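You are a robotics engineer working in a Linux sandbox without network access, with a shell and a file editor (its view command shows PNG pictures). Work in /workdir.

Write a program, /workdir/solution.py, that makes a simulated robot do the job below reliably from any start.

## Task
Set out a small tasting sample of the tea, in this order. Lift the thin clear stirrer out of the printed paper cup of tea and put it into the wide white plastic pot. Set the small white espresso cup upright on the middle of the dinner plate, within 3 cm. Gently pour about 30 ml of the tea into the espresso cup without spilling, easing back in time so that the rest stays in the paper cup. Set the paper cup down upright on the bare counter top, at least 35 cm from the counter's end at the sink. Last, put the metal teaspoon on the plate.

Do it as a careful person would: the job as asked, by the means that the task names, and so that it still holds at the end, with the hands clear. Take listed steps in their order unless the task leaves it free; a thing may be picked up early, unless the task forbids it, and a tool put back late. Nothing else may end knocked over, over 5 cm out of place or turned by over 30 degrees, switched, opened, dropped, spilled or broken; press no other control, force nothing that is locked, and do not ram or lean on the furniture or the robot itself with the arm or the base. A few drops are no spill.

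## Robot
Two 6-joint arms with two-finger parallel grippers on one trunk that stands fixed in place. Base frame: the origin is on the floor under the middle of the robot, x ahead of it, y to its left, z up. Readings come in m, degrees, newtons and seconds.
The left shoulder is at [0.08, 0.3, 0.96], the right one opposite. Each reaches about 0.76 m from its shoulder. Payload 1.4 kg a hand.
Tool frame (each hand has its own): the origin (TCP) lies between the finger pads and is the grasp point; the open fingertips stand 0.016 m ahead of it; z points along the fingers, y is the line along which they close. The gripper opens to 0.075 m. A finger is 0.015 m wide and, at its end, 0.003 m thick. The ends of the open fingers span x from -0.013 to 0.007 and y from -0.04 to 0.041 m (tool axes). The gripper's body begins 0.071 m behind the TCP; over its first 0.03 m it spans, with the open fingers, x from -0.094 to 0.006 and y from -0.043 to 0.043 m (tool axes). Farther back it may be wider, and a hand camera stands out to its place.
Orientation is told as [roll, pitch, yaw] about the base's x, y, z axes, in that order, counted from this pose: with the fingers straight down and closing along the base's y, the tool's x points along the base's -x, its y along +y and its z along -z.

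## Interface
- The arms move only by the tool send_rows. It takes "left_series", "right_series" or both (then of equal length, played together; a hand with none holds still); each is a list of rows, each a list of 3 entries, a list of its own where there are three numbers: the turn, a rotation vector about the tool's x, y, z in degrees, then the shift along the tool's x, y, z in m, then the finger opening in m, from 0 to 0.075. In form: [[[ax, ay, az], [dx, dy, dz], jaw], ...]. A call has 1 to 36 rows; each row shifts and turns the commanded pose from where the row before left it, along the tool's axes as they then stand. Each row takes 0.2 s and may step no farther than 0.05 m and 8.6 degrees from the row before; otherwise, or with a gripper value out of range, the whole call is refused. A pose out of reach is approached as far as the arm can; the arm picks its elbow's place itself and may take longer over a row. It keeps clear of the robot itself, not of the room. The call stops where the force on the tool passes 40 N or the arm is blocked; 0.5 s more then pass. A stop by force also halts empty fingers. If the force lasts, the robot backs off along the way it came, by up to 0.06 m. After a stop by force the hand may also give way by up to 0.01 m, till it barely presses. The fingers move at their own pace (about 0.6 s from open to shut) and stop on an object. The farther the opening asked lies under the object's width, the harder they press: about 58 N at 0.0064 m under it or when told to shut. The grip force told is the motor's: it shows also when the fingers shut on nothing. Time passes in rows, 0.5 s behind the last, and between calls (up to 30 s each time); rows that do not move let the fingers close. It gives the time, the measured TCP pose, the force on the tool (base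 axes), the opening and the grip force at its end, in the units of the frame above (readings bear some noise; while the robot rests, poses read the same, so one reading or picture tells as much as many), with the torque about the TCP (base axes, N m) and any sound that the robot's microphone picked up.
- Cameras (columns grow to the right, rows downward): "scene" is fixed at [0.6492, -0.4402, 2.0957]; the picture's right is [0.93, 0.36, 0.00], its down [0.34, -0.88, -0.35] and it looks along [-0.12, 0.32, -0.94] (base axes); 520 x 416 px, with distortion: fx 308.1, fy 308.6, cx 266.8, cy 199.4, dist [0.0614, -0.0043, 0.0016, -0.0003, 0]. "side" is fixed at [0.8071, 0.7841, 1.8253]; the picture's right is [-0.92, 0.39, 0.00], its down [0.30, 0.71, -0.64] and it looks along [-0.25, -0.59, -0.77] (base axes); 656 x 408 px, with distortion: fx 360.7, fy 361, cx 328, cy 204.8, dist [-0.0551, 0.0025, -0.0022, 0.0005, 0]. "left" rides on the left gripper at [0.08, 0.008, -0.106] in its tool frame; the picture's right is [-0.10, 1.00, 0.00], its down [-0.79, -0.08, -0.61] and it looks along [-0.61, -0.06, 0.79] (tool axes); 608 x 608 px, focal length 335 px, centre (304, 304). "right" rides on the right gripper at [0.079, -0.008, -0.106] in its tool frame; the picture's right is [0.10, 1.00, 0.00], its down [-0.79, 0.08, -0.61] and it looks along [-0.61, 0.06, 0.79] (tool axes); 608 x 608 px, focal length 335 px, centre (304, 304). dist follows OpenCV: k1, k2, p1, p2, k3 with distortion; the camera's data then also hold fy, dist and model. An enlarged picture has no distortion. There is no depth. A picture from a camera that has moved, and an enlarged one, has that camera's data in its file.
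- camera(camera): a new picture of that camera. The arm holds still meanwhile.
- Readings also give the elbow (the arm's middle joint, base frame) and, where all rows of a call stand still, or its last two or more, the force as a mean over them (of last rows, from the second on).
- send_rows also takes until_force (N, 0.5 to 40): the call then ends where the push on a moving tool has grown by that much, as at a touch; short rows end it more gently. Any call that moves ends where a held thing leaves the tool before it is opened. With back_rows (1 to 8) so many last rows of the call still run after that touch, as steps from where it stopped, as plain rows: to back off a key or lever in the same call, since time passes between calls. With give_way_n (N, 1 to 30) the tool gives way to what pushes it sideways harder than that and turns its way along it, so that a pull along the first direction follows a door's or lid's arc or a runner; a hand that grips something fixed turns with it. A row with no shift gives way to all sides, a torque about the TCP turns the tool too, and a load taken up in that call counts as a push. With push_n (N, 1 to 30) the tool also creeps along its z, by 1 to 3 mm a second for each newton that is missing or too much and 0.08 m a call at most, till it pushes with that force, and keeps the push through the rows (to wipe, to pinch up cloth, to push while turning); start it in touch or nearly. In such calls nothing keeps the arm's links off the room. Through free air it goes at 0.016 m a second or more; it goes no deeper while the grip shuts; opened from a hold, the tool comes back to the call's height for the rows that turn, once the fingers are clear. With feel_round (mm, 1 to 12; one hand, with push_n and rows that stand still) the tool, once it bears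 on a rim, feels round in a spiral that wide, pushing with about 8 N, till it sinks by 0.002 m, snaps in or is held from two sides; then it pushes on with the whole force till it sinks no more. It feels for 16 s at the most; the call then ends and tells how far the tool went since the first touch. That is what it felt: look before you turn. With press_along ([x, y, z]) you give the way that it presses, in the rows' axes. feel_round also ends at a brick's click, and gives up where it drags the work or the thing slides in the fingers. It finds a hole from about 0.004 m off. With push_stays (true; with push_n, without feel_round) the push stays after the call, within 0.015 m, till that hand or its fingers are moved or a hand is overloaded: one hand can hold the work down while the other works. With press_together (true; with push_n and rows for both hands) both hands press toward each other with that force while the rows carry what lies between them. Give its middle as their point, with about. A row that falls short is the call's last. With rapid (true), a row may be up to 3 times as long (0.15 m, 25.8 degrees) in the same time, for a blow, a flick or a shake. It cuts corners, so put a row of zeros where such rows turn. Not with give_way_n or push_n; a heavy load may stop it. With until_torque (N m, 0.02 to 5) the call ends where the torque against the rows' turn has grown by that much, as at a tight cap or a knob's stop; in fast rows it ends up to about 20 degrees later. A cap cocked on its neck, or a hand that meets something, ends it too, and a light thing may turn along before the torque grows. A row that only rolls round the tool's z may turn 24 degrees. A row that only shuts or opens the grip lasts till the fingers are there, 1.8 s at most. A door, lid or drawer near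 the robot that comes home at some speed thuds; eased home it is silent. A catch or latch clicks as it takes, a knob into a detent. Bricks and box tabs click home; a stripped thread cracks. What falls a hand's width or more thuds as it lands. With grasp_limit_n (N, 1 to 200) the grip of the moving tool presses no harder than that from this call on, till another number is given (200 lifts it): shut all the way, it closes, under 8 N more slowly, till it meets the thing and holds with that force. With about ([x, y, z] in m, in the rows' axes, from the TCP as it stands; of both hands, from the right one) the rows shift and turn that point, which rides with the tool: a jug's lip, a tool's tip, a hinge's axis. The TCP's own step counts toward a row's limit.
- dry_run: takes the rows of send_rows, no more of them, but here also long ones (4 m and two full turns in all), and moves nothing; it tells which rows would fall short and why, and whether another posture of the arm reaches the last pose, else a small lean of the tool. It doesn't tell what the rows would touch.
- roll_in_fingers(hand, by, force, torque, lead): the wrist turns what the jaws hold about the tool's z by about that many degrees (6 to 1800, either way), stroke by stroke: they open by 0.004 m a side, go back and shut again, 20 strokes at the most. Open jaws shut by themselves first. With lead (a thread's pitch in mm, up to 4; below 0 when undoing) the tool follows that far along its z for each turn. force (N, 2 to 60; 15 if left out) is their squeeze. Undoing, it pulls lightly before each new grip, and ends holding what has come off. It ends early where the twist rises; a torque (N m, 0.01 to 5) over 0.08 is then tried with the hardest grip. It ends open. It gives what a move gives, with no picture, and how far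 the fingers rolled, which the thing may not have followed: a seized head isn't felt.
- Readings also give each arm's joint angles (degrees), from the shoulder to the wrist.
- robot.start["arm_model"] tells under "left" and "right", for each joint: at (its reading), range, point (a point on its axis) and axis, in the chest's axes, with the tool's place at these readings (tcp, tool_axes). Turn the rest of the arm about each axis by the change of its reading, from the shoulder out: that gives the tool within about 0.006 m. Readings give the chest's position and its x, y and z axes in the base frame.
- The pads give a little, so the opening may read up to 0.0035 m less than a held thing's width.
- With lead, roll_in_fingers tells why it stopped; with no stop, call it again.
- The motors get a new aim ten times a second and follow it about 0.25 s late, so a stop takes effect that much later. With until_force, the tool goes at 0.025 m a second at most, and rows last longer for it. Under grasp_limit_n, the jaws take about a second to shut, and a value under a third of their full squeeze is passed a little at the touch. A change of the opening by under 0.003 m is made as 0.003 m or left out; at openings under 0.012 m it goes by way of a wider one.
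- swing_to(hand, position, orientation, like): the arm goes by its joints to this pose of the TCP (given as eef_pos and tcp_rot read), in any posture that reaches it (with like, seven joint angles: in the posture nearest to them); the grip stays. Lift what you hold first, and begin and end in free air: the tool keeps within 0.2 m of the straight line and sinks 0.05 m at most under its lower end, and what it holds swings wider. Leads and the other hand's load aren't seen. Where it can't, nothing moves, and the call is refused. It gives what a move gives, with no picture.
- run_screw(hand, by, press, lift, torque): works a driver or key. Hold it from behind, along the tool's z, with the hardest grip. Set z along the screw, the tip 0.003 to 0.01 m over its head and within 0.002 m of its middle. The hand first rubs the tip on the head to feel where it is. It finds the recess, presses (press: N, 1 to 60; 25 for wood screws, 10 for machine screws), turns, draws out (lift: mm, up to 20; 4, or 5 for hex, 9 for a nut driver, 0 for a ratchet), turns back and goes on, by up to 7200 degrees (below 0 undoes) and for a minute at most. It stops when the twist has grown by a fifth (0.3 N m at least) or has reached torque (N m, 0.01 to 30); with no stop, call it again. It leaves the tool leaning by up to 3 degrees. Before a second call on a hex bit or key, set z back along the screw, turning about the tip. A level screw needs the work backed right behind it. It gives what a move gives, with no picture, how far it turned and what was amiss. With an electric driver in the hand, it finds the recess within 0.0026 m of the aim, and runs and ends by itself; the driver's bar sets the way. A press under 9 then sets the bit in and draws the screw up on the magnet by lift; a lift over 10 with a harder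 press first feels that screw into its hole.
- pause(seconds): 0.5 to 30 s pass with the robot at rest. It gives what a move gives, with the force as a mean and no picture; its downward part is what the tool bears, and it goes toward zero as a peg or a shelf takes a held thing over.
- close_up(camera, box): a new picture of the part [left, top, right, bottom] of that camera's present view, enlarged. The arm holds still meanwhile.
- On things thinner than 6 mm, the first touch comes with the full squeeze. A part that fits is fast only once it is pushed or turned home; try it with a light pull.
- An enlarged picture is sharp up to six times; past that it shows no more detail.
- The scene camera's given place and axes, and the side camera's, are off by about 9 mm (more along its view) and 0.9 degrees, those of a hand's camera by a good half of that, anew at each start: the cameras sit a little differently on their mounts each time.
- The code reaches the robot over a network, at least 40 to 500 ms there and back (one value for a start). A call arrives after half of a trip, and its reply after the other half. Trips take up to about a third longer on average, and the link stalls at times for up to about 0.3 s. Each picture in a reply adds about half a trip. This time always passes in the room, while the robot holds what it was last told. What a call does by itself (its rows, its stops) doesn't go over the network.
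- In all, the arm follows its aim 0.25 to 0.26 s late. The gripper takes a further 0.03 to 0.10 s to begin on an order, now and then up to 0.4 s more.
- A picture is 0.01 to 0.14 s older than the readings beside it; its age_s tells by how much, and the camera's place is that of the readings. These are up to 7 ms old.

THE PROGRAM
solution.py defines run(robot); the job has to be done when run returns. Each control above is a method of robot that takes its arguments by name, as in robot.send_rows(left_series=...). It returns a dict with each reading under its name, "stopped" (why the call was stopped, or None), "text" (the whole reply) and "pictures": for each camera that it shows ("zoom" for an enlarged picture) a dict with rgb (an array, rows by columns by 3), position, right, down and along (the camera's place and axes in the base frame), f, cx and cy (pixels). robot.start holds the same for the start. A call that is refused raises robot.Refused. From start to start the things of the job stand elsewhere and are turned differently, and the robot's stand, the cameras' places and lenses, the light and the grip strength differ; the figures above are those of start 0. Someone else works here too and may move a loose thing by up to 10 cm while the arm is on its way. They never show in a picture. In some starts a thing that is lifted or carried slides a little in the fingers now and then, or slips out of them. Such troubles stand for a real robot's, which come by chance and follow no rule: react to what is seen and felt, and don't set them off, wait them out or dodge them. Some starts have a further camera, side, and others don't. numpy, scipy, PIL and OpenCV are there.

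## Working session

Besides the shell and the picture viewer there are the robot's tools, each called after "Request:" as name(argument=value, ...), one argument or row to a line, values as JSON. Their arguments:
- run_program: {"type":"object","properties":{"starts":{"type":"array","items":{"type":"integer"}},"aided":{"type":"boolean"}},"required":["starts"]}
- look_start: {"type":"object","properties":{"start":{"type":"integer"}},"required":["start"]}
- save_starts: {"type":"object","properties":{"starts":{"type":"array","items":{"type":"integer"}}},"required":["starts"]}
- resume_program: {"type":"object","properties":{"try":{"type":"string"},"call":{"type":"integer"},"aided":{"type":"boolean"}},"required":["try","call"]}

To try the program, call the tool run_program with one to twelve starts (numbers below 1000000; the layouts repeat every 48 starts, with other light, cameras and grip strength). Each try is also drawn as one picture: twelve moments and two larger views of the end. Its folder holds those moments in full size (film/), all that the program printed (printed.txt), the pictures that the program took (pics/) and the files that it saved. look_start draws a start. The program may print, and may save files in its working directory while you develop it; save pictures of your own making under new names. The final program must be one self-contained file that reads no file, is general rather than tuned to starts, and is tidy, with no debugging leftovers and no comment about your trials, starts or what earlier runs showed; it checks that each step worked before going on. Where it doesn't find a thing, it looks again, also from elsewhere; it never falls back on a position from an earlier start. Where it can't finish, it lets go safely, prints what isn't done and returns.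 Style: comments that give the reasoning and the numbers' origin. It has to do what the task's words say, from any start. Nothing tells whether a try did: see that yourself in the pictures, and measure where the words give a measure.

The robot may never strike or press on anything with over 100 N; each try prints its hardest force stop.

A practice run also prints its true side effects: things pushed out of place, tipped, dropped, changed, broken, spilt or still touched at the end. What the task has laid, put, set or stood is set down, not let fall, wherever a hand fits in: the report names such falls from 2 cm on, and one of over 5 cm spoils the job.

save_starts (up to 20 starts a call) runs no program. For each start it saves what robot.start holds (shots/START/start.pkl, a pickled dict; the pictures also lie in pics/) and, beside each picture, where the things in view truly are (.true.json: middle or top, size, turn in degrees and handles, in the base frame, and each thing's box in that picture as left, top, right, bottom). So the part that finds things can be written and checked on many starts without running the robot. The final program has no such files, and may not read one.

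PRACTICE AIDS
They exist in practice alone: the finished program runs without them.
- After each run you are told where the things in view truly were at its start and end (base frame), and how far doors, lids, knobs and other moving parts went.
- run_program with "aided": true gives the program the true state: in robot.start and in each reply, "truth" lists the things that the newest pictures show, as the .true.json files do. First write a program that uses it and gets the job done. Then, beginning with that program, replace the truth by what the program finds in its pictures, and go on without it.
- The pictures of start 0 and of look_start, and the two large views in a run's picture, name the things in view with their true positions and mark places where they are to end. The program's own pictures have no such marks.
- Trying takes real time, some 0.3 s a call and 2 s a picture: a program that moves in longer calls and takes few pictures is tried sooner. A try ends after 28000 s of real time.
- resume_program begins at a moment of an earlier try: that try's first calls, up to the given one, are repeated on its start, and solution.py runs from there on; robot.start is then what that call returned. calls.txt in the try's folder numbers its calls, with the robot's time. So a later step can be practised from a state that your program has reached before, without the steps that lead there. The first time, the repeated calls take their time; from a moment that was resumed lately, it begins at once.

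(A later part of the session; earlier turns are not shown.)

```bash
cd /workdir && sed -n 55,105p src/c_arm.py; cat src/d_survey.py
```

```text
        model, chest = cell.robot.start["arm_model"][side], cell.robot.start["chest position"]
        self.root = np.array([*model["point"][0][:2], model["point"][1][2]]) + chest
        self.limits = np.delete(model["range"], 2, axis=0)   # the third entry is no joint
        self.offset, self.twist = np.zeros(3), np.eye(3)
        self.usual = None          # offset and twist at the first look
        self.mount = None          # correction of the camera's place on the hand, once measured
        self.command = self.reading()
        self.jaw = OPEN
        self.exit = None           # how far back and up it has to go to be clear of a thing
        self.load = None           # the thing held,
        self.grip = None           # and its pose in the tool's frame

    # -- where it is

    def told(self, what):
        return self.cell.readings[f"{self.side}_{what}"]

    def reading(self):
        angles = Rotation.from_euler("xyz", self.told("tcp_rot"), degrees=True)
        return rigid(angles.as_matrix() @ FINGERS_DOWN, self.told("eef_pos"))

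    def from_readings(self, poses):
        return rigid(poses[..., :3, :3] @ self.twist, poses[..., :3, 3] + self.offset)

    def to_readings(self, poses):
        return rigid(poses[..., :3, :3] @ self.twist.T, poses[..., :3, 3] - self.offset)

    @property
    def pose(self):
        return self.from_readings(self.reading())

    def azimuth_of(self, place):
        return bearing(place - self.root)

    # -- kinematics

    def solve(self, poses):
        """Joint angles, and the slack: the least of degrees to a joint's end and millimetres to full stretch."""
        poses = self.to_readings(poses)
        wrist = poses[..., :3, 3] + poses[..., :3, :3] @ WRIST - self.root
        swing = bearing(wrist)
        axes = about(2, -swing) @ poses[..., :3, :3]
        sideways = np.degrees(np.arcsin(np.clip(axes[..., 1, 2], -1, 1)))
        dip = np.degrees(np.arctan2(-axes[..., 0, 2], -axes[..., 2, 2]))
        rest = np.swapaxes(about(1, dip) @ about(0, sideways) @ FINGERS_DOWN, -1, -2) @ axes
        out = np.hypot(wrist[..., 0], wrist[..., 1]) - SHOULDER_OUT + WRIST_LINK * np.sin(np.radians(dip))
        high = wrist[..., 2] + WRIST_LINK * np.cos(np.radians(dip))
        span = np.hypot(out, high)
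        bend = np.arccos(np.clip((span ** 2 - UPPER_ARM ** 2 - FOREARM ** 2) / (2 * UPPER_ARM * FOREARM), -1, 1))
        shoulder = np.degrees(np.arctan2(out, high)
                              - np.arctan2(FOREARM * np.sin(bend), UPPER_ARM + FOREARM * np.cos(bend)))


# ---------------------------------------------------------------------------- the survey

def peaks(chart, thing, count):
    """The poses at which the thing's sign best fits a view from straight above."""
    field, parts = edge_field(chart, 1.0), thing.sign()
    level = COUNTER + parts[0][0][:, 2].mean()
    best, best_turn = np.full(field.shape[:2], -1.0), np.zeros(field.shape[:2])
    for angle in thing.turns:
        below_eye, score = rigid(about(2, angle), [*chart.eye[:2], COUNTER]), 1.0
        for part in parts:
            px, normal = pixel_normals(chart, placed(part, below_eye))
            px = (px - chart.centre).round().astype(int)
            half = np.abs(px).max()
            stencil = np.zeros((2 * half + 1, 2 * half + 1, 2), np.float32)
            np.add.at(stencil, (px[:, 1] + half, px[:, 0] + half), doubled(normal) / len(px))
            match = sum(cv2.filter2D(field[..., k], -1, stencil[..., k], borderType=cv2.BORDER_CONSTANT) for k in (0, 1))
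            score = score * np.maximum(match, 0) ** (1 / len(parts))
        best_turn[score > best] = angle
        best = np.maximum(best, score)
    found = []
    for _ in range(count):
        row, column = np.unravel_index(best.argmax(), best.shape)
        x, y, _ = chart.on_level(np.array([column, row]), level)
        found.append((best[row, column], rigid(about(2, best_turn[row, column]), [x, y, COUNTER])))
        cv2.circle(best, (int(column), int(row)), int(0.03 * chart.focal[0] / (chart.eye[2] - level)), -1.0, -1)
    return found


def from_above(views, low, high, pixel):
    """Merges pictures from one eye into a view straight down on a rectangle of the counter."""
    eye = views[0].eye
    x, y = np.meshgrid(np.arange(high[0], low[0], -pixel), np.arange(high[1], low[1], -pixel), indexing="ij")
    ground = np.dstack([x, y, np.full_like(x, COUNTER)])
    colour, weight = 0, 1e-9
    for view in views:
        px = view.project(ground)
        # Each picture fades out toward its border, so that no seam passes for an edge.
        fade = np.clip(np.minimum(px, view.size - 1 - px).min(-1), 0, 30) * (sample(view.clear, px) + 1e-6)
        colour, weight = colour + sample(view.rgb, px) * fade[..., None], weight + fade
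    chart = View({"rgb": (colour / weight[..., None]).astype(np.float32), "position": eye, "right": [0, -1, 0],
                  "down": [-1, 0, 0], "along": -UP, "f": (eye[2] - COUNTER) / pixel,
                  "cx": (high[1] - eye[1]) / pixel + 0.5, "cy": (high[0] - eye[0]) / pixel + 0.5})
    chart.clear = cv2.erode((weight > 0.5).astype(np.float32), np.ones((7, 7)))
    chart.ground = ground
    return chart


def counter_edges(chart, plate):
    """The x of the counter's front edge and the y of its end at the sink."""
    xs, ys = chart.ground[:, 0, 0], chart.ground[0, :, 1]
    # The end is the first dark gap to the right of the plate; a median along it passes over the things.
    rows = np.abs(xs - plate.place[0] + 0.08) < 0.2
    light = np.ma.median(np.ma.array(chart.lab[rows, :, 0], mask=chart.clear[rows] < 1), axis=0).filled(0)
    beside = ys < plate.place[1] - plate.radius - 0.01
    dark = beside & (light < 0.62 * np.median(light[beside][:40]))
    end = ys[dark.argmax() if dark.any() else -1]
    # The front is the first long straight edge between the plate and the robot.
    columns = (ys > end + 0.03) & (ys < end + 0.75)
    crosswise = -edge_field(chart, 1.2)[:, columns, 0]
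    crosswise = cv2.dilate(crosswise, np.ones((3, 1))).sum(1) / (chart.clear[:, columns].sum(1) + 20)
    line = (xs < plate.place[0] - plate.radius - 0.01) & (crosswise > 0.45)
    return xs[line.argmax() if line.any() else -1], end


def bare_room(chart, front, end):
    """For each point of the chart, the radius of plain steel-grey counter around it."""
    lab = cv2.GaussianBlur(chart.lab, (0, 0), 1.2)
    slope = np.sqrt(sum((cv2.Sobel(lab, -1, dx, 1 - dx, scale=1 / 8) ** 2).sum(2) for dx in (0, 1)))
    x, y = chart.ground[..., 0], chart.ground[..., 1]
    on_top = (x > front) & (y > end) & (chart.clear > 0)
    grey = np.median(lab[on_top & (x < front + 0.3) & (y < end + 0.7)], axis=0)
    # Stains and glare change by under 2 Lab units a pixel, the edges of things by more.
    plain = on_top & (slope < 2) & (np.linalg.norm((lab - grey)[..., 1:], axis=-1) < 10)
    room = cv2.distanceTransform(np.pad(plain, 1).astype(np.uint8), cv2.DIST_L2, 5)[1:-1, 1:-1] * (x[0, 0] - x[1, 0])
    # Plain patches on other things are cut off from the largest one, which is the counter.
    _, patch = cv2.connectedComponents((room > 0.01).astype(np.uint8))
    return room * (patch == np.bincount(patch[patch > 0], minlength=2).argmax())


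def tea_level(view, vessel):
    """Height of the tea's edge on the inner wall, or None if the vessel shows no tea."""
    levels = np.arange(vessel.floor + 0.001, vessel.height - 0.008, 0.0002)[:, None, None]
    out = heading(np.arange(0, 360, 3.0))
    edge = vessel.place + vessel.inside(levels) * out + levels * UP
    shows = vessel.shows(edge, view.eye) * sample(view.clear, view.project(edge))
    tea, wet, dry, wall = ((sample(view.lab, view.project(edge + side * out)) * shows[..., None]).sum(1)
                           / (shows.sum(1)[:, None] + 10) + 1e-6 for side in (-0.005, -0.0008, 0.0008, 0.002))
    # Shade darkens the wall too, but only tea is redder than it: by 0.25 or more in a / L, shade by 0.04.
    darkening = (dry - wet)[:, 0] * (tea[:, 1] / tea[:, 0] - wall[:, 1] / wall[:, 0] > 0.1)
    return levels[darkening.argmax()].item() if darkening.max() > 4 else None


def leaning_stirrer(view, vessel):
    """The likeliest pose of a stirrer with its foot on the vessel's floor and its shaft on the
    rim, and over how many millimetres the picture bears that out."""
    field, lengths = edge_field(view, 0.8), np.arange(0.012, Stirrer.length + 0.012, 0.003)
    pixel = np.linalg.norm(vessel.place - view.eye) / view.focal[0]

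    def weigh(lean, askew, back):
        foot = vessel.place + 0.006 * UP - (back * (vessel.inside(0.006) - 0.003))[:, None] * heading(lean + askew)
        axis = unit(vessel.place + vessel.height * UP + (vessel.inside(vessel.height) - 0.003) * heading(lean) - foot)
        points = foot[:, None] + lengths[:, None] * axis[:, None]
        px = view.project(points)
        step = (px[:, -1:] - px[:, :1]) / (len(lengths) - 1)
        normal = unit(step[..., ::-1] * [1, -1])
        # It looks 2 to 6 mm wide as it is twisted, and both its edges have to show. Past its top they have to end.
        weight = vessel.shows(points, view.eye) * np.where(lengths < Stirrer.length, 1, -0.5)
        evidence = -np.inf
        for half in np.array([0.0011, 0.0017, 0.0024, 0.0031]) / pixel:
            edges = np.minimum(*((sample(field, px + side * normal) * doubled(normal)).sum(-1) for side in (half, -half)))
            evidence = np.maximum(evidence, ((np.maximum(edges, 0) - 0.15) * weight).sum(1))
        evidence = evidence * np.linalg.norm(step[:, 0], axis=1) * pixel * 1000
        slant = np.degrees(np.arccos(axis[:, 2]))
        # Mostly it slides right across; that settles what one picture leaves open.
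        return evidence - 2 * (1 - back) - 2 * (askew / 30) ** 2, foot, bearing(axis), slant

    coarse = np.array(combinations(np.arange(0, 360, 1.5), np.arange(-48, 49, 4), [1, 0.6, 0.2, -0.3]))
    likely = coarse[:, np.argsort(-weigh(*coarse)[0])[:40]]
    nudges = np.array(combinations([-0.5, 0, 0.5], [-1.4, 0, 1.4], [-0.13, 0, 0.1]))
    evidence, foot, lean, slant = weigh(*(likely[:, :, None] + nudges[:, None]).reshape(3, -1))
    best = evidence.argmax()
    return rigid(about(2, lean[best]) @ about(1, slant[best]), foot[best]), evidence[best]


def handle_bearing(view, cup):
    """Which way the espresso cup's handle points."""
    angles = np.arange(0, 360, 2.0)
    handles = band(placed(cup.handle, rigid(about(2, angles), cup.place)), 0.0033, view.eye)
    rim = carry(cup.pose, circle(cup.radius, cup.height, 24)[0])
    return angles[agreement(view, edge_field(view.without(rim, rim=1), 0.8), handles).mean(1).argmax()]


class Overhead:
    """The scene camera. What it shows is the map; each arm finds its own place in that map."""

    def __init__(self, cell):
        self.cell = cell
        self.lens = View(cell.robot.start["pictures"]["scene"])
        self.correction = None   # of its given place, once gauged

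    def prepared(self, picture):
        view = View(picture) if self.correction is None else View(picture).moved(self.correction)
        for arm in self.cell.arms:
            for *middle, radius in arm.balls(arm.pose, arm.jaw, arm.grip):
                size = view.focal[0] * (radius + 0.004) / np.linalg.norm(middle - view.eye)
                cv2.circle(view.clear, view.project(np.array(middle)).round().astype(int).tolist(), int(size), 0, -1)
        return view

    def enlarge(self, middle, zoom):
        half = self.lens.size / zoom / 2
        middle = np.clip(middle, half, self.lens.size - half)
        box = np.r_[middle - half, middle + half].round().astype(int).tolist()
        return self.prepared(self.cell.call("close_up", camera="scene", box=box)["pictures"]["zoom"])

    def close_up(self, place, across=0.2):
        """The sharpest picture that shows this much around the place."""
        span = self.lens.focal[0] * across / np.linalg.norm(place - self.lens.eye)
        return self.enlarge(self.lens.project(place), min(6.0, self.lens.size[1] / span))

    def chart(self):
        """All that the arms can reach, from one plain picture."""
        view = self.prepared(self.cell.call("camera", camera="scene")["pictures"]["scene"])
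        return from_above([view], (0.15, -1.0), (1.0, 0.8), 0.0025)

    def fine_chart(self, low, high, pixel=0.0011):
        """A rectangle of the counter, pieced together from as many enlargements as it takes."""
        ground = np.stack(combinations(*np.linspace(low, high, 25).T, [COUNTER]), 1)
        px = self.lens.project(ground)
        px = px[((px > 0) & (px < self.lens.size)).all(1)]
        zoom = np.clip((self.lens.eye[2] - COUNTER) / self.lens.focal[0] / pixel, 1, 6)
        counts = np.ceil(np.ptp(px, axis=0) / (0.9 * self.lens.size / zoom))
        cell_size = np.ptp(px, axis=0) / counts + 1e-6
        tiles = np.unique((px - px.min(0)) // cell_size, axis=0)
        return from_above([self.enlarge(px.min(0) + (t + 0.5) * cell_size, zoom) for t in tiles], low, high, pixel)

    def examine(self, thing, guess, view=None):
        """Fits the thing to a close-up, within 15 mm of the guess. Returns its pose, the share
        of its edges that were found there, and the close-up."""
        view = view or self.close_up(guess[:3, 3] + 0.03 * UP, 2 * thing.radius + 0.06)
        can_turn = len(thing.turns) > 1
        shifts, tries = np.stack(combinations(*[np.arange(-15, 16) * 0.001] * 2, [0]), 1), []
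        for angle in np.arange(-6.0, 7, 2) if can_turn else [0.0]:
            turned = guess @ rigid(about(2, angle))
            match = edge_match(view, thing.edges(view.eye, turned), shifts, 1.0)
            tries.append((match.max(), shifted(turned, shifts[match.argmax()])))
        near = max(tries, key=lambda t: t[0])[1]

        def pose_at(x):
            return rigid(near[:3, :3] @ about(2, x[2]), near[:3, 3] + [x[0], x[1], 0])

        own = placed(thing.edges(view.eye, near), np.linalg.inv(near))
        x, found, _ = fit(view, lambda x: placed(own, pose_at(x)), np.zeros(3),
                          [0.005, 0.005, 3 if can_turn else 1e-3], (3, 2, 2))
        return pose_at(x), found.mean(), view

    def gauge(self, plate, guess):
        """The camera's given height is off by up to 3 cm; the size of the plate, if it is at the guess, tells."""
        view = self.close_up(guess[:3, 3], 0.3)
        points, along = plate.edges(view.eye, guess)
        ray = (guess[:3, 3] - view.eye) / (guess[:3, 3] - view.eye)[2]
        moves = np.array([[1, 0, 0], [0, 1, 0], ray])
        tries = np.stack(combinations(*[np.arange(-8, 9) * 0.0015] * 2, np.arange(-5, 6) * 0.01), 1)
        start = tries[edge_match(view, (points, along), tries @ moves, 1.2).argmax()]
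        x, found, _ = fit(view, lambda x: (points + x @ moves, along), start, [0.01, 0.01, 0.03], (3, 2, 2))
        if found.mean() > 0.7:
            self.correction = rigid(place=-x[2] * ray)
```

```bash
cd /workdir && cat src/e_plan.py src/z_debug.py
```

```text
# ---------------------------------------------------------------------------- the map and the planner

class Cell:
    """The robot, the map of the counter, and ways through it."""

    def __init__(self, robot):
        self.robot, self.readings = robot, robot.start
        self.arms = [Arm(self, "right"), Arm(self, "left")]
        self.overhead = Overhead(self)
        self.plate, self.pot, self.cup, self.espresso = Plate(), Pot(), PaperCup(), EspressoCup()
        self.spoon, self.stirrer = Spoon(), Stirrer()
        self.front, self.end = 0.0, -9.0   # the counter's edges, once seen
        self.bare = None                   # rows of x, y and the radius of bare counter there

    def call(self, control, **arguments):
        reply = getattr(self.robot, control)(**arguments)
        if "left_eef_pos" in reply:
            self.readings = reply
        return reply

    def holder(self, thing):
        return next((arm for arm in self.arms if arm.load is thing), None)

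    def standing(self):
        things = self.plate, self.pot, self.cup, self.espresso, self.spoon, self.stirrer
        return [t for t in things if t.pose is not None and not self.holder(t)]

    def landmarks(self):
        return [t for t in self.standing() if t.seen and t not in (self.spoon, self.stirrer)]

    # -- weighing poses

    def gap(self, balls, skip=None):
        """The least distance of each set of balls from the counter and what stands on it."""
        x, y, z, r = np.moveaxis(balls, -1, 0)
        # Past the counter's end come the sink's rim, 5 cm higher, and farther on a pan 15 cm high.
        floor = COUNTER + np.interp(self.end - y, [0.02, 0.05, 0.13, 0.17], [0, 0.06, 0.06, 0.17]) * (x + r > self.front)
        if self.plate.pose is not None:
            floor = np.maximum(floor, self.plate.surface(balls[..., :3], 0.7 * r))
        gaps = z - r - floor + 0.012 * ((r > 0.0015) & (r < 0.005))   # the fingertips may touch down
        for px, py, radius, top in [post for t in self.standing() if t is not skip for post in t.posts()]:
            beside = np.maximum(np.hypot(x - px, y - py) - radius, 0)
            gaps = np.minimum(gaps, np.hypot(beside, np.maximum(z - top, 0)) - r)
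        return gaps.min(-1)

    def strain(self, arm, tools, opening, skip=None, grips=None, load=None):
        """A cost for each row of tool poses (... x k x 4 x 4): infinite where one is out of reach or
        collides, about 1 where it only just works, near 0 with 25 mm or degrees to spare."""
        joints, slack = arm.solve(tools)
        cost, reached = np.full(slack.shape[:-1], np.inf), slack.min(-1) > 1
        if reached.any():
            grips = None if grips is None else np.broadcast_to(grips, tools.shape)[reached]
            gap = self.gap(arm.balls(tools[reached], opening, grips, load), skip).min(-1)
            bent = ((joints[reached][..., 4:] - [90, 0]) / 140) ** 2   # a straight wrist errs least
            cost[reached] = (np.exp(-slack[reached].min(-1) / 12) + np.where(gap > 0, np.exp(-gap / 0.006), np.inf)
                             + bent.sum(-1).max(-1))
        return cost

    def access(self, arm, thing, tools, opening, rise):
        """The cost of coming and going at these grasps with open fingers, and of lifting from them."""
        back, up = thing.approach
        ways = [backed(tools, share * back, share * up) for share in (0, 0.5, 1)] + [backed(tools, 0, rise)]
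        return self.strain(arm, np.stack(ways, -3), opening, thing)

    def placing(self, thing, poses, costs, rise):
        """A function that weighs setting the thing down at each of the poses, for an arm and its grips."""
        def weigh(arm, grips):
            return costs[:, None] + self.access(arm, thing, poses[:, None] @ np.linalg.inv(grips), thing.parting, rise)

        return weigh

    def best_grasp(self, thing, weigh, rise):
        """The cost, arm, tool pose and grip that best suit both taking the thing and what `weigh` has to follow."""
        tools, grips, costs = thing.grasps()
        best = np.inf, None, None, None
        for arm in self.arms:
            cost = costs + self.access(arm, thing, tools, thing.opening, rise)
            able = np.isfinite(cost)
            if able.any():
                distinct, which = np.unique(grips[able].round(6), axis=0, return_inverse=True)
                cost[able] += weigh(arm, distinct).min(0)[which.ravel()]
                k = cost.argmin()
                best = min(best, (cost[k], arm, tools[k], grips[k]), key=lambda plan: plan[0])
        return best

    def bare_spots(self, room):
        """Places with this much bare counter around them that are clear of the things as they now stand."""
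        spots = self.bare[self.bare[:, 2] > room]
        for thing in self.standing():
            reach = 0.07 if thing is self.spoon else thing.radius
            spots = spots[np.linalg.norm(spots[:, :2] - thing.place[:2], axis=1) > reach + room]
        spots = spots[spots[:, 0] < self.plate.place[0]]   # farther back the tall clutter begins
        return np.c_[spots[:, :2], np.full(len(spots), COUNTER)], 0.5 * np.exp((room - spots[:, 2]) / 0.015)

    def stopovers(self, thing, weigh, rise):
        """Poses on the counter, each with the cost of taking the thing anew there and finishing."""
        spots, crowded = self.bare_spots(0.075 if thing is self.spoon else 0.055)
        near = np.argsort(np.linalg.norm(spots - (thing.place + self.plate.place) / 2, axis=1))[:150:3]
        k, angle = combinations(near, np.arange(0, 360, 15))
        poses, (_, grips, costs) = rigid(about(2, angle), spots[k.astype(int)]), thing.grasps()
        onward = np.full(len(poses), np.inf)
        for arm in self.arms:
            finish = costs + weigh(arm, grips).min(0)
            good = [g for g in np.argsort(finish)[:6] if np.isfinite(finish[g])]
            if good:
                taking = self.placing(thing, poses, crowded[k.astype(int)], rise)(arm, grips[good])
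                onward = np.minimum(onward, (taking + finish[good]).min(1))
        return poses[np.isfinite(onward)], onward[np.isfinite(onward)]

    # -- travelling

    def travel(self, arm, goal):
        """Takes the lowest way to the goal that keeps 25 mm from everything, as far as its ends allow."""
        start, ways = arm.pose, []
        for lift, pull in zip(*combinations([0, 0.025, 0.05, 0.09, 0.14, 0.2, 0.28], [0, 0.06, 0.12])):
            top = min(start[2, 3], goal[2, 3]) + lift
            a, b = (shifted(p, max(top - p[2, 3], 0) * UP - pull * (top > p[2, 3]) * heading(arm.azimuth_of(p[:3, 3])))
                    for p in (start, goal))
            for across in (arm.around, arm.by_joints):
                path = np.concatenate([straight(start, a, 5)[:-1], across(a, b, 24), straight(b, goal, 5)[1:]])
                joints, slack = arm.solve(path)
                if slack.min() < min(2, slack[0], slack[-1]) - 0.01 or np.abs(np.diff(joints, axis=0)).max() > 30:
                    continue
                if isinstance(arm.load, Vessel) and tilt_of(path @ arm.grip).max() > tilt_of(start @ arm.grip) + 12:
                    continue
                gap = self.gap(arm.balls(path, arm.jaw, arm.grip))
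                allowed = [gap[k] + 0.25 * np.linalg.norm(path[:, :3, 3] - path[k, :3, 3], axis=1) for k in (0, -1)]
                ways.append(((gap - np.minimum(np.minimum(*allowed), 0.025)).min(), path))
            if ways and max(way[0] for way in ways) > -0.004:
                break
        spare, path = max(ways, key=lambda way: min(way[0], -0.004), default=(-1, None))
        if spare < -0.018:
            raise Trouble(f"no clear way for the {arm.side} arm")
        arm.go(path, *((0.12, 25) if isinstance(arm.load, Vessel) else (0.2, 38)))

    def vantage(self, arm, tool, back, up):
        """A pose with room around it, as nearly as can be this far back and up from the tool pose."""
        less, more = combinations([0, 0.02, 0.04, 0.07, 0.1], [-0.03, -0.015, 0, 0.02, 0.04, 0.07])
        poses = backed(tool, (back - less)[:, None], (up + more)[:, None])
        cost = self.strain(arm, poses[:, None], arm.jaw, grips=arm.grip) + 4 * np.hypot(less, more)
        return poses[cost.argmin()]

    def rest(self, arm):
        """Raises an empty hand over the things and swings it out to its side, off the counter."""
        parked = arm.facing(-70.0 * arm.sign, 0.33, COUNTER + 0.23, 65)
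        if np.linalg.norm(arm.pose[:3, 3] - parked[:3, 3]) > 0.05:
            if arm.pose[2, 3] < COUNTER + 0.13:
                arm.slide(self.vantage(arm, arm.pose, 0.01, COUNTER + 0.15 - arm.pose[2, 3]), 0.15)
            arm.jaw = OPEN
            self.travel(arm, parked)
        if arm.usual:
            arm.offset, arm.twist = arm.usual

    def step_aside(self, arm, thing, margin):
        """Takes a loaded hand, over the counter, out of the scene camera's line of sight to the thing."""
        swing, inward = combinations(np.arange(-50, 51, 5.0), np.arange(-0.04, 0.33, 0.02))
        table = rigid(about(2, swing), arm.root) @ rigid(place=-arm.root)
        poses = table @ shifted(arm.pose, 0.01 * UP - inward[:, None] * heading(arm.azimuth_of(arm.pose[:3, 3])))
        balls, sight = arm.balls(poses, arm.jaw, arm.grip), unit(self.overhead.lens.eye - thing.place)
        clear = (np.linalg.norm(np.cross(balls[..., :3] - thing.place, sight), axis=-1) - balls[..., 3]).min(1)
        cost = (self.strain(arm, poses[:, None], arm.jaw, grips=arm.grip) + (poses[:, 0, 3] < self.front + 0.05)
                + 60 * np.maximum(thing.radius + margin - clear, 0)
                + 2 * np.linalg.norm(poses[:, :3, 3] - arm.pose[:3, 3], axis=1))
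        self.travel(arm, poses[cost.argmin()])

    # -- finding things

    def confirm(self, thing, guess, view=None):
        """Whether the thing stands about at the guess; if so, the map takes over all that is seen of it."""
        if thing is self.plate and self.overhead.correction is None:
            self.overhead.gauge(thing, guess)
        if thing is not self.plate and self.plate.seen:
            guess = rigid(guess[:3, :3], [*guess[:2, 3], self.plate.surface(guess[:3, 3])])
        pose, share, view = self.overhead.examine(thing, guess, view)
        self.note("examine", None, view, thing.edges(view.eye, pose), thing, share, pose)  # DEBUG
        if share < thing.sure:
            return False
        thing.pose, thing.view = pose, view
        if thing is self.espresso:
            thing.pose = rigid(about(2, handle_bearing(view, thing)), thing.place)
        return True

    def search(self, thing, thorough):
        """Looks for the thing all over the counter: in a plain picture, in enlargements, then through the hands."""
        def found_in(chart, view=None):
            others = [t for t in self.landmarks() if t not in (thing, self.plate)]
            for score, guess in peaks(chart, thing, 6):
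                free = all(np.linalg.norm((guess[:3, 3] - t.place)[:2]) > t.radius for t in others)
                self.note("peak", None, chart, None, thing, score, guess)  # DEBUG
                if score > 0.25 and free and self.confirm(thing, guess, view):
                    return True
            return False

        if thing is not self.spoon and found_in(self.overhead.chart()):   # the spoon is too thin for that chart
            return True
        if thing is self.plate or not self.plate.seen:
            return found_in(self.overhead.fine_chart((0.25, -0.8), (0.95, 0.6), 0.002))
        low, high = (self.front - 0.03, self.end - 0.03), (self.plate.place[0] + 0.15, self.end + 0.55)
        farther = (low[0], high[1] - 0.15), (high[0], high[1] + 0.35)
        if any(found_in(self.overhead.fine_chart(*part)) for part in ((low, high), farther)):
            return True
        for arm, side in [(arm, side) for arm in self.arms for side in (0.6, 0.15) if thorough]:
            self.calibrate(arm)
            self.travel(arm, arm.facing(arm.azimuth_of(np.array([0.55, -side * arm.sign, 0])), 0.33, COUNTER + 0.27, 62))
            view = arm.picture()
            any(arm.sight(view, landmark, self.landmarks(), 0.02) for landmark in self.landmarks())
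            view = arm.past_fingers(view)
            self.rest(arm)
            if found_in(from_above([view], low, farther[1], 0.0011), view):
                return True
        return False

    def locate(self, things, thorough=True):
        """Brings the map up to date on these things: first where they were, and failing that anywhere."""
        for thing in things:
            thing.seen = thing.pose is not None and self.confirm(thing, thing.pose)
        for thing in things:
            thing.seen = thing.seen or self.search(thing, thorough)

    def calibrate(self, arm):
        """The arm's first look: from high up, at all the things. Its readings may be 6 degrees off, the map 3 cm."""
        if arm.usual:
            return
        middle = np.mean([t.place for t in self.landmarks()], axis=0)
        for aside, pitch in ((0, 48), (15, 40), (-15, 56)):
            arm.jaw = OPEN
            self.travel(arm, arm.facing(arm.azimuth_of(middle) + aside, 0.36, COUNTER + 0.25, pitch))
            try:
                view = arm.picture()
            except Trouble:
                continue
            if any(arm.sight(view, thing, self.landmarks(), 0.04, 3.0) for thing in self.landmarks()):
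                arm.usual = arm.offset, arm.twist
                for other in self.arms:   # most of the offset is the map's, and so the same for both
                    other.offset = other.offset if other.usual else arm.offset
                return
        raise Trouble(f"the {arm.side} hand's camera does not find the things")


import pickle, time, traceback
_call = Cell.call
LOG = []
T0 = time.time()
def call(s, name, **kw):
    r = _call(s, name, **kw)
    tag = getattr(s, 'stage', 'start')
    LOG.append((name, {k: v for k, v in kw.items() if 'series' not in k}, {k: v for k, v in r.items() if k != 'text'} if name != 'send_rows' else {'text': r['text']}, {k: v for k, v in s.readings.items() if k not in ('pictures', 'text')}, tag))
    if name == 'send_rows':
        h = 'right' if 'right_series' in kw else 'left'; a = s.arms[h == 'left']
        out('%d t=%.1f' % (len(LOG) - 1, r['time_s']), h[0], len(kw[h + '_series']), a.pose[:3, 3].round(4), r[h + '_tcp_rot'], 'F', r[h + '_contact_force'], 'w', r[h + '_gripper_width'], r[h + '_gripper_force'],
            *[l for l in r['text'].split('\n') if l and not l.startswith(('left_', 'right_', 'chest', 'time')) and 'joints allow' not in l], r['stopped'] or '')
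    return r
LINES = []
def out(*a): LINES.append(' '.join(map(str, a)))
def both(*a): out(*a); _print(*a)
_print = print
print = both
def note(s, kind, arm, view, outline, thing, share, T):
    n = len(LOG) - 1
    if view is not None and outline is not None:
        im = view.rgb[:, :, ::-1].astype(np.uint8).copy(); im[view.clear < .5] //= 2
        for u in view.project(outline[0]): cv2.circle(im, (int(u[0] * 16), int(u[1] * 16)), 12, (0, 255, 0), -1, cv2.LINE_AA, 4)
        cv2.imwrite('dbg_%03d_%s_%s.jpg' % (n, kind, thing.name.split()[0]), im)
    if kind == 'sight':
        r = arm.reading(); out('  %d sight' % n, thing.name, round(share, 2), 'offset', ((T[:3, 3] - r[:3, 3]) * 1000).round(1), 'twist', np.degrees(rotvec_of(r[:3, :3].T @ T[:3, :3])).round(1))
    elif kind == 'grip': out('  %d grip' % n, thing.name, round(share, 2), (T[:3, 3] * 1000).round(1), np.degrees(rotvec_of(T[:3, :3])).round(1))
    elif kind in ('examine', 'peak'):
        out('  %d' % n, kind, thing.name, round(float(share), 2), T[:3, 3].round(4), bearing(T[:3, 0]).round())
        if kind == 'peak' and thing.name == 'teaspoon': cv2.imwrite('chart_%03d.png' % n, view.rgb[:, :, ::-1].astype(np.uint8))
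    elif kind == 'stirrer': out('  %d stirrer in' % n, thing.name, round(float(share), 2), 'lean', bearing(T[:3, 2]).round(), tilt_of(T).round())
    elif kind == 'plan':
        if T is not None: out('  plan', thing.name, arm.side, round(share, 2), 'az', bearing(T[:3, 2]).round(), 'pitch', (tilt_of(T) - 90).round())
    elif kind == 'map': out('  map tea', s.tea and round(s.tea, 1), 'sample', round(s.sample, 1), 'handle', s.espresso.pose is not None and bearing(s.espresso.pose[:3, 0]).round(), 'front/end %.3f %.3f' % (s.front, s.end), 'real %.0f' % (time.time() - T0))
    else: out('  ' + kind, np.round(share, 2))
Cell.call, Cell.note = call, note
_run = run
def run(robot):
    try: _run(robot)
    except Exception: both(traceback.format_exc())
    finally:
        open('trace.txt', 'w').write('\n'.join(LINES) + '\n')
        for e in LOG:
            for p in e[2].get('pictures', {}).values(): p['rgb'] = cv2.imencode('.png', p['rgb'])[1]
        pickle.dump(LOG, open('log.pkl', 'wb'))
```

```bash
cd /workdir && cat src/f_job.py
```

```text
# ---------------------------------------------------------------------------- the job
SAMPLE = 30.0     # millilitres
FAR_DOUBT = 0.018   # how far an arm's error changes on a long way; on a short one it is a few millimetres
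RISE = 0.04       # things travel this high: over the plate's 24 mm border, and no higher


class Job(Cell):
    """The steps. Each has a test on the map; the first step whose test fails is the next to be
    done, and the map is renewed after every attempt. So a slip or a moved thing just leads to
    another attempt from the state that is then seen."""

    def __init__(self, robot):
        super().__init__(robot)
        self.tea = None       # millilitres in the paper cup
        self.sample = 0.0     # and in the espresso cup
        self.has_poured = False
        self.steps = [
            ("put the stirrer into the pot", lambda: self.stirrer.vessel is self.pot, self.move_stirrer),
            ("set the espresso cup on the plate", lambda: self.on_plate(self.espresso, 0.02), self.move_espresso),
            ("pour the sample", lambda: self.sample > SAMPLE - 4, self.pour),
            ("set the paper cup down", self.cup_is_away, self.move_cup),
            ("put the teaspoon on the plate", lambda: self.on_plate(self.spoon, 0.09), self.move_spoon)]

    def on_plate(self, thing, within):
        return (thing.seen and self.plate.seen and not self.holder(thing)
                and np.linalg.norm((thing.place - self.plate.place)[:2]) < within)

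    def cup_is_away(self):
        return (self.cup.seen and not self.holder(self.cup) and not self.on_plate(self.cup, 0.14)
                and self.cup.place[1] - self.cup.radius > self.end + 0.35)

    def undone(self):
        return [(name, action) for name, done, action in self.steps if not done()]

    def work(self):
        self.first_survey()
        attempts = {}
        while self.undone():
            name, action = self.undone()[0]
            attempts[name] = attempts.get(name, 0) + 1
            if attempts[name] > 5:
                raise Trouble(f"five attempts to {name} have failed")
            self.stage = name  # DEBUG
            try:
                action()
            except Trouble as trouble:
                print(f"While trying to {name}: {trouble}.")
                self.recover()
            self.survey()

    # -- keeping the map

    def stand_clear(self):
        for arm in self.arms:
            if arm.load is None:
                self.rest(arm)

    def first_survey(self):
        self.stand_clear()
        self.locate([self.plate])
        self.need(self.plate)
        self.front, self.end = counter_edges(self.overhead.chart(), self.plate)
        self.survey()
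        self.calibrate(self.arms[0])

    def survey(self):
        """Clears the scene camera's view and looks at everything; with a load in hand, only at where it is to go."""
        loaded = next((arm for arm in self.arms if arm.load is not None), None)
        self.stand_clear()
        if loaded is not None:
            goals = {self.stirrer: [self.pot], self.espresso: [self.plate]}.get(loaded.load, [self.plate, self.espresso])
            self.step_aside(loaded, goals[0], 0.03)
            self.locate(goals, thorough=False)
            if not all(goal.seen for goal in goals):
                self.park_load()
                return self.survey()
        else:
            self.locate([self.plate, self.pot, self.cup, self.espresso, self.spoon])
            chart = self.overhead.chart()
            room = bare_room(chart, self.front, self.end)
            self.bare = np.dstack([chart.ground[..., :2], room])[::8, ::8].reshape(-1, 3)
            self.find_stirrer()
            self.tea = self.contents(self.cup) or self.tea
        if self.has_poured and not self.holder(self.espresso):
            self.sample = self.contents(self.espresso) or self.sample
        self.note("map", None, None, None, None, None, None)  # DEBUG

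    @staticmethod
    def contents(vessel):
        """Millilitres of tea in the vessel's last close-up, or None."""
        level = tea_level(vessel.view, vessel) if vessel.seen else None
        return level and vessel.holds(level)

    def find_stirrer(self):
        self.stirrer.pose, self.stirrer.vessel, best = None, None, 6.0
        for vessel in [v for v in (self.cup, self.pot) if v.seen]:
            pose, match = leaning_stirrer(vessel.view, vessel)
            self.note("stirrer", None, vessel.view, (carry(pose, self.stirrer.hull), None), vessel, match, pose)  # DEBUG
            if match > best:
                self.stirrer.pose, self.stirrer.vessel, best = pose, vessel, match
        self.stirrer.seen = self.stirrer.pose is not None

    @staticmethod
    def need(*things):
        for thing in things:
            if not thing.seen:
                raise Trouble(f"the {thing.name} is nowhere to be seen")

    def aim(self, arm, thing, *neighbours, doubt=0.008):
        """Looks through the hand: at the grip, at the thing that the hand is to meet, and at what stands next to it."""
        view = arm.picture()
        if isinstance(arm.load, Vessel):
            arm.check_grip(view)
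        if thing is not None and not arm.sight(view, thing, self.landmarks(), doubt):
            raise Trouble(f"the {thing.name} is no longer where it was")
        for other in neighbours:
            if arm.misses(view, other, self.landmarks()):
                raise Trouble(f"the {other.name} is no longer where it was")

    # -- taking and setting down

    def take(self, thing, arm, grasp, grip, rise):
        """Looks from above, from close by and from the grasp itself, for the thing may be moved meanwhile."""
        if arm is None:
            raise Trouble(f"neither arm can reach the {thing.name} and take it on")
        landmark = thing.vessel if thing is self.stirrer else thing
        self.calibrate(arm)
        arm.jaw, ready = thing.opening, backed(grasp, *thing.approach)
        self.travel(arm, self.vantage(arm, ready, 0.04, 0.03 if thing is self.stirrer else 0.06))
        self.aim(arm, landmark, doubt=FAR_DOUBT)
        arm.slide(ready)
        arm.exit = thing.approach
        if thing is self.spoon:   # from so close its reflections may drown its edges; the first look then has to do
            arm.sight(arm.picture(), thing, self.landmarks(), 0.005)
            arm.settle(ready, 0.004, 2)
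            arm.touch_down(grasp)
        else:
            self.aim(arm, landmark)
            arm.settle(ready, 0.005, 1)
            arm.slide(grasp, 0.06)
            self.aim(arm, landmark)
            arm.settle(grasp, 0.0025, 2)
        arm.set_jaw(thing.shut, grasp_limit_n=thing.squeeze)
        # The thing stays as it stood, but for being centred between the pads.
        arm.load, arm.grip = thing, np.linalg.inv(arm.pose) @ grasp @ grip
        arm.grip[1, 3] = grip[1, 3]
        if not arm.holding():
            raise Trouble(f"the fingers have missed the {thing.name}")
        arm.slide(shifted(arm.pose, rise * UP), 0.06)
        arm.exit = None
        if isinstance(thing, Vessel):
            self.aim(arm, None)

    def put(self, arm, poses, costs, rise, landmark=None, *neighbours):
        """Sets the load down at the best of the poses, feeling for the surface, and lets go."""
        thing = arm.load

        def best_tool():
            cost = self.placing(thing, poses, costs, rise)(arm, arm.grip[None])[:, 0]
            if not np.isfinite(cost).any():
                raise Trouble(f"the {thing.name} cannot be set down as it is held")
            return poses[cost.argmin()] @ np.linalg.inv(arm.grip)

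        if landmark is not None:
            self.travel(arm, self.vantage(arm, best_tool(), 0.12 if thing is self.stirrer else 0.07, rise + 0.01))
            self.aim(arm, landmark, *neighbours, doubt=FAR_DOUBT)
        self.travel(arm, shifted(best_tool(), rise * UP))
        if thing is not self.stirrer:   # from over the pot, the camera looks past it
            self.aim(arm, landmark, *neighbours)
        tool = best_tool()
        arm.settle(shifted(tool, rise * UP), 0.005, 2)
        if thing is self.stirrer:   # too light to be felt
            arm.slide(tool, 0.06)
            arm.settle(tool, 0.003, 2)
        else:
            arm.touch_down(tool)
        held = arm.pose @ arm.grip
        thing.pose = held if thing is self.stirrer else rigid(about(2, bearing(held[:3, 0])), held[:3, 3])
        arm.exit = thing.approach
        self.release(arm)

    def release(self, arm):
        if arm.load is not None:
            opening, arm.load, arm.grip = arm.load.parting, None, None
            arm.set_jaw(opening)
        if arm.exit:
            way, arm.exit = arm.exit, None
            arm.slide(backed(arm.pose, *way), 0.06)

    def recover(self):
        """After trouble, a hand keeps a load that it still feels; an empty one opens and backs out."""
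        for arm in self.arms:
            if arm.load is None or not arm.holding():
                self.release(arm)
            else:
                arm.exit = None
                arm.slide(shifted(arm.pose, 0.03 * UP), 0.05)

    def park_load(self, keep=None):
        """Sets down on bare counter whatever a hand holds, other than `keep`."""
        for arm in [arm for arm in self.arms if arm.load not in (None, keep)]:
            if arm.load is self.stirrer:
                self.put(arm, *self.stirrer_poses(), self.pot.height + 0.012)
            elif arm.load is self.cup:
                self.put(arm, *self.cup_poses(arm), RISE)
            else:
                spots, crowded = self.bare_spots(0.06)
                k, angle = combinations(np.arange(0, len(spots), 3), np.arange(0, 360, 20))
                self.put(arm, rigid(about(2, angle), spots[k.astype(int)]), crowded[k.astype(int)], RISE)

    def move(self, thing, poses, costs, *landmarks):
        """Takes a thing from the counter to one of the poses. Where no one grasp suits both ends,
        it is set down halfway, to be taken anew in the next attempt."""
        self.need(thing, *landmarks)
        self.park_load(keep=thing)
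        weigh, arm = self.placing(thing, poses, costs, RISE), self.holder(thing)
        if arm is None:
            cost, *plan = self.best_grasp(thing, weigh, RISE)
            if cost > 2.5:
                halfway = self.stopovers(thing, weigh, RISE)
                if len(halfway[0]):
                    detour, *first_leg = self.best_grasp(thing, self.placing(thing, *halfway, RISE), RISE)
                    if detour < cost + 0.5:
                        plan, (poses, costs), landmarks = first_leg, halfway, ()
            self.note("plan", plan[0], None, None, thing, cost, plan[1])  # DEBUG
            self.take(thing, *plan, RISE)
        elif not np.isfinite(weigh(arm, arm.grip[None])).any():
            self.park_load()
            return
        self.put(self.holder(thing), poses, costs, RISE, *landmarks)

    # -- the five steps

    def stirrer_poses(self):
        """Its foot 4 mm over the pot's floor and off to one side, slanting, so that it has little way to the rim."""
        lean, slant, spin = combinations(np.arange(0, 360, 15), [25, 35, 45], np.arange(-120, 121, 15))
        foot = self.pot.place + (self.pot.floor + 0.004) * UP - 0.018 * heading(lean)
        return rigid(about(2, lean) @ about(1, slant) @ about(2, spin), foot), (45 - slant) / 80

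    def move_stirrer(self):
        self.need(self.pot, self.stirrer)
        self.park_load(keep=self.stirrer)
        poses, over_pot = self.stirrer_poses(), self.pot.height + 0.012
        if not self.holder(self.stirrer):
            over_cup = self.cup.height + 0.012
            cost, *plan = self.best_grasp(self.stirrer, self.placing(self.stirrer, *poses, over_pot), over_cup)
            self.note("plan", plan[0], None, None, self.stirrer, cost, plan[1])  # DEBUG
            self.take(self.stirrer, *plan, over_cup)
        self.put(self.holder(self.stirrer), *poses, over_pot, self.pot)

    def move_espresso(self):
        """To the plate's middle, or at full stretch up to 12 mm short of it."""
        angle, short = combinations(np.arange(0, 360, 6), [0, 0.006, 0.012])
        toward_robot = unit(self.plate.place * [-1, 0, 0])
        places = self.plate.place + self.plate.floor * UP + short[:, None] * toward_robot
        self.move(self.espresso, rigid(about(2, angle), places), 40 * short, self.plate)

    def pouring(self, tilt, toward, lip):
        """The paper cup's pose when tilted that way, over the point of its rim that lies `lip` degrees from its x.

        From 45 degrees on the lip is 4 mm short of the espresso cup's axis, and just so high that
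        the wall passes 9 mm over the near rim. Upright, the cup waits beside it at travelling height.
        """
        cup, tilt = self.cup, np.asarray(tilt, float)
        taper = np.degrees(np.arctan2(*(cup.profile[1] - cup.profile[0])))
        low = self.espresso.height + 0.009 + (self.espresso.radius - 0.004) / np.tan(np.radians(np.maximum(tilt, 45) + taper))
        waiting = np.clip(1 - tilt / 45, 0, 1)
        height, short = low + waiting * (RISE + cup.height - self.plate.floor - low), 0.004 + 0.05 * waiting
        axes = about(2, toward) @ about(1, tilt) @ about(2, -lip)
        spout = self.espresso.place + height[..., None] * UP - short[..., None] * heading(toward)
        return rigid(axes, spout - (axes @ (cup.radius * heading(lip) + cup.height * UP)[..., None])[..., 0])

    def pour(self):
        """Tilts to the angle at which the cup holds the wanted amount less, waits, and eases back.
        The survey then reads the level in the espresso cup; a short sample is topped up."""
        cup = self.cup
        self.need(self.plate, self.espresso, cup)
        self.park_load(keep=cup)
        tea = self.tea or cup.holds(0.75 * cup.height)   # unseen, take it for well filled and go by top-ups
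        onset, final = cup.tilt_that_leaves(tea), cup.tilt_that_leaves(max(tea - SAMPLE + self.sample, 5))
        # The stream misses the lower finger by 20 mm at 65 degrees from straight ahead; nearer
        # the front needs steeper fingers, which reach less far.
        toward, lip = combinations(np.arange(0, 360, 7.5), np.outer([1, -1], [55, 60, 65, 70, 75, 80]).ravel())
        poses = self.pouring(np.array([0, onset / 2, onset - 7, final + 2]), toward[:, None], lip[:, None])

        def weigh(arm, grips):
            tools = poses[:, None] @ np.linalg.inv(grips)[:, None]
            return self.strain(arm, tools, cup.shut, cup, grips[:, None], cup) + ((np.abs(lip[:, None]) - 55) / 28) ** 2

        if not self.holder(cup):
            cost, *plan = self.best_grasp(cup, weigh, RISE)
            self.note("plan", plan[0], None, None, cup, cost, plan[1])  # DEBUG
            self.take(cup, *plan, RISE)
        arm = self.holder(cup)
        cost = weigh(arm, arm.grip[None])[:, 0]
        if not np.isfinite(cost).any():
            self.park_load()
            raise Trouble("the paper cup cannot be tilted as it is held")
        way = toward[cost.argmin()], lip[cost.argmin()]

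        def tools(*tilts):
            return self.pouring(tilts, *way) @ np.linalg.inv(arm.grip)

        def tilt_now():
            return tilt_of(arm.pose @ arm.grip)

        def tip(to, spin):
            arm.go(np.concatenate([arm.pose[None], tools(*np.linspace(tilt_now(), to, 6)[1:])]), 0.08, spin, spin < 5)

        self.note("pour", arm, None, None, cup, (tea, onset, final, *way, cost.min()), None)  # DEBUG
        self.travel(arm, tools(0)[0])
        self.aim(arm, self.plate, self.espresso, doubt=FAR_DOUBT)
        try:
            before, self.has_poured = self.sample, True
            tip(onset - 7, 14)
            self.aim(arm, self.plate, self.espresso)
            arm.settle(tools(onset - 7)[0], 0.003, 2)
            # Each degree is worth 4 ml and cannot be taken back, so the last ones follow a fresh look.
            for to in (onset + 1, final - 1.5, final, final):
                if to - tilt_now() > 0.35:
                    tip(to, 2.5)
                    self.aim(arm, self.plate)
                    self.tea = min(tea, cup.holds(cup.height, tilt_now()))
                    self.sample = before + tea - self.tea   # until the level is seen
                    self.note("tilt", arm, None, None, cup, (to, tilt_now(), self.tea), None)  # DEBUG
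            self.call("pause", seconds=2.0)   # the last drops
        finally:
            if arm.holding():
                tip(min(tilt_now(), onset - 10), 10)
                tip(0, 18)

    def cup_poses(self, arm):
        """On bare counter with its whole rim 40 cm from the end, out of the way of the spoon's trip."""
        spots, crowded = self.bare_spots(0.045)
        far = spots[:, 1] - self.cup.radius > self.end + 0.39
        spots, costs = spots[far], crowded[far] + np.linalg.norm(spots[far] - arm.pose[:3, 3], axis=1)
        lane = self.plate.place - np.arange(0.1, 0.35, 0.05)[:, None] * heading(arm.azimuth_of(self.plate.place))
        lane = np.vstack([lane] + [self.spoon.place] * self.spoon.seen)
        costs += 8 * np.maximum(0.16 - np.linalg.norm(spots[:, None] - lane, axis=-1).min(1), 0)
        k, aside = combinations(np.arange(len(spots)), [-25, 0, 25])
        k = k.astype(int)
        return rigid(about(2, arm.azimuth_of(spots[k]) + aside), spots[k]), costs[k]

    def move_cup(self):
        self.need(self.cup)
        self.park_load(keep=self.cup)
        if not self.holder(self.cup):
            def weigh(arm, grips):
                return self.placing(self.cup, *self.cup_poses(arm), RISE)(arm, grips)

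            self.take(self.cup, *self.best_grasp(self.cup, weigh, RISE)[1:], RISE)
        self.park_load()

    def move_spoon(self):
        """Beside the espresso cup, wholly inside the plate's edge, with its ends on the slope of the border."""
        angle, beside, along = combinations(np.arange(0, 360, 7.5), [-0.07, -0.062, -0.055, 0.055, 0.062, 0.07],
                                            [-0.028, -0.014, 0, 0.014, 0.028])
        poses = rigid(about(2, angle), self.plate.place + beside[:, None] * heading(angle + 90) + along[:, None] * heading(angle))
        hulls = carry(poses, self.spoon.hull)
        poses = shifted(poses, (self.plate.surface(hulls) - hulls[..., 2]).max(1)[:, None] * UP)
        out = np.linalg.norm((hulls - self.plate.place)[..., :2], axis=-1).max(1)
        posts = np.array(self.espresso.posts())
        gap = (np.linalg.norm(hulls[:, :, None, :2] - posts[:, :2], axis=-1) - posts[:, 2]).min((1, 2))
        fits = (gap > 0.008) & (out < self.plate.radius - 0.005)
        costs = np.exp(-gap / 0.008) + 15 * (out - 0.09)
        self.move(self.spoon, poses[fits], costs[fits], self.plate, self.espresso)


def run(robot):
    job = Job(robot)
    try:
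        job.work()
    except (Trouble, robot.Refused) as trouble:
        print(f"Giving up: {trouble}.")
        for wind_up in (job.recover, job.park_load, job.stand_clear):
            try:
                wind_up()
            except (Trouble, robot.Refused) as trouble:
                print(f"While letting go: {trouble}.")
    for name, _ in job.undone():
        print(f"Not done: {name}.")
    if not job.undone():
        print(f"All done; the sample reads {job.sample:.0f} ml.")
```

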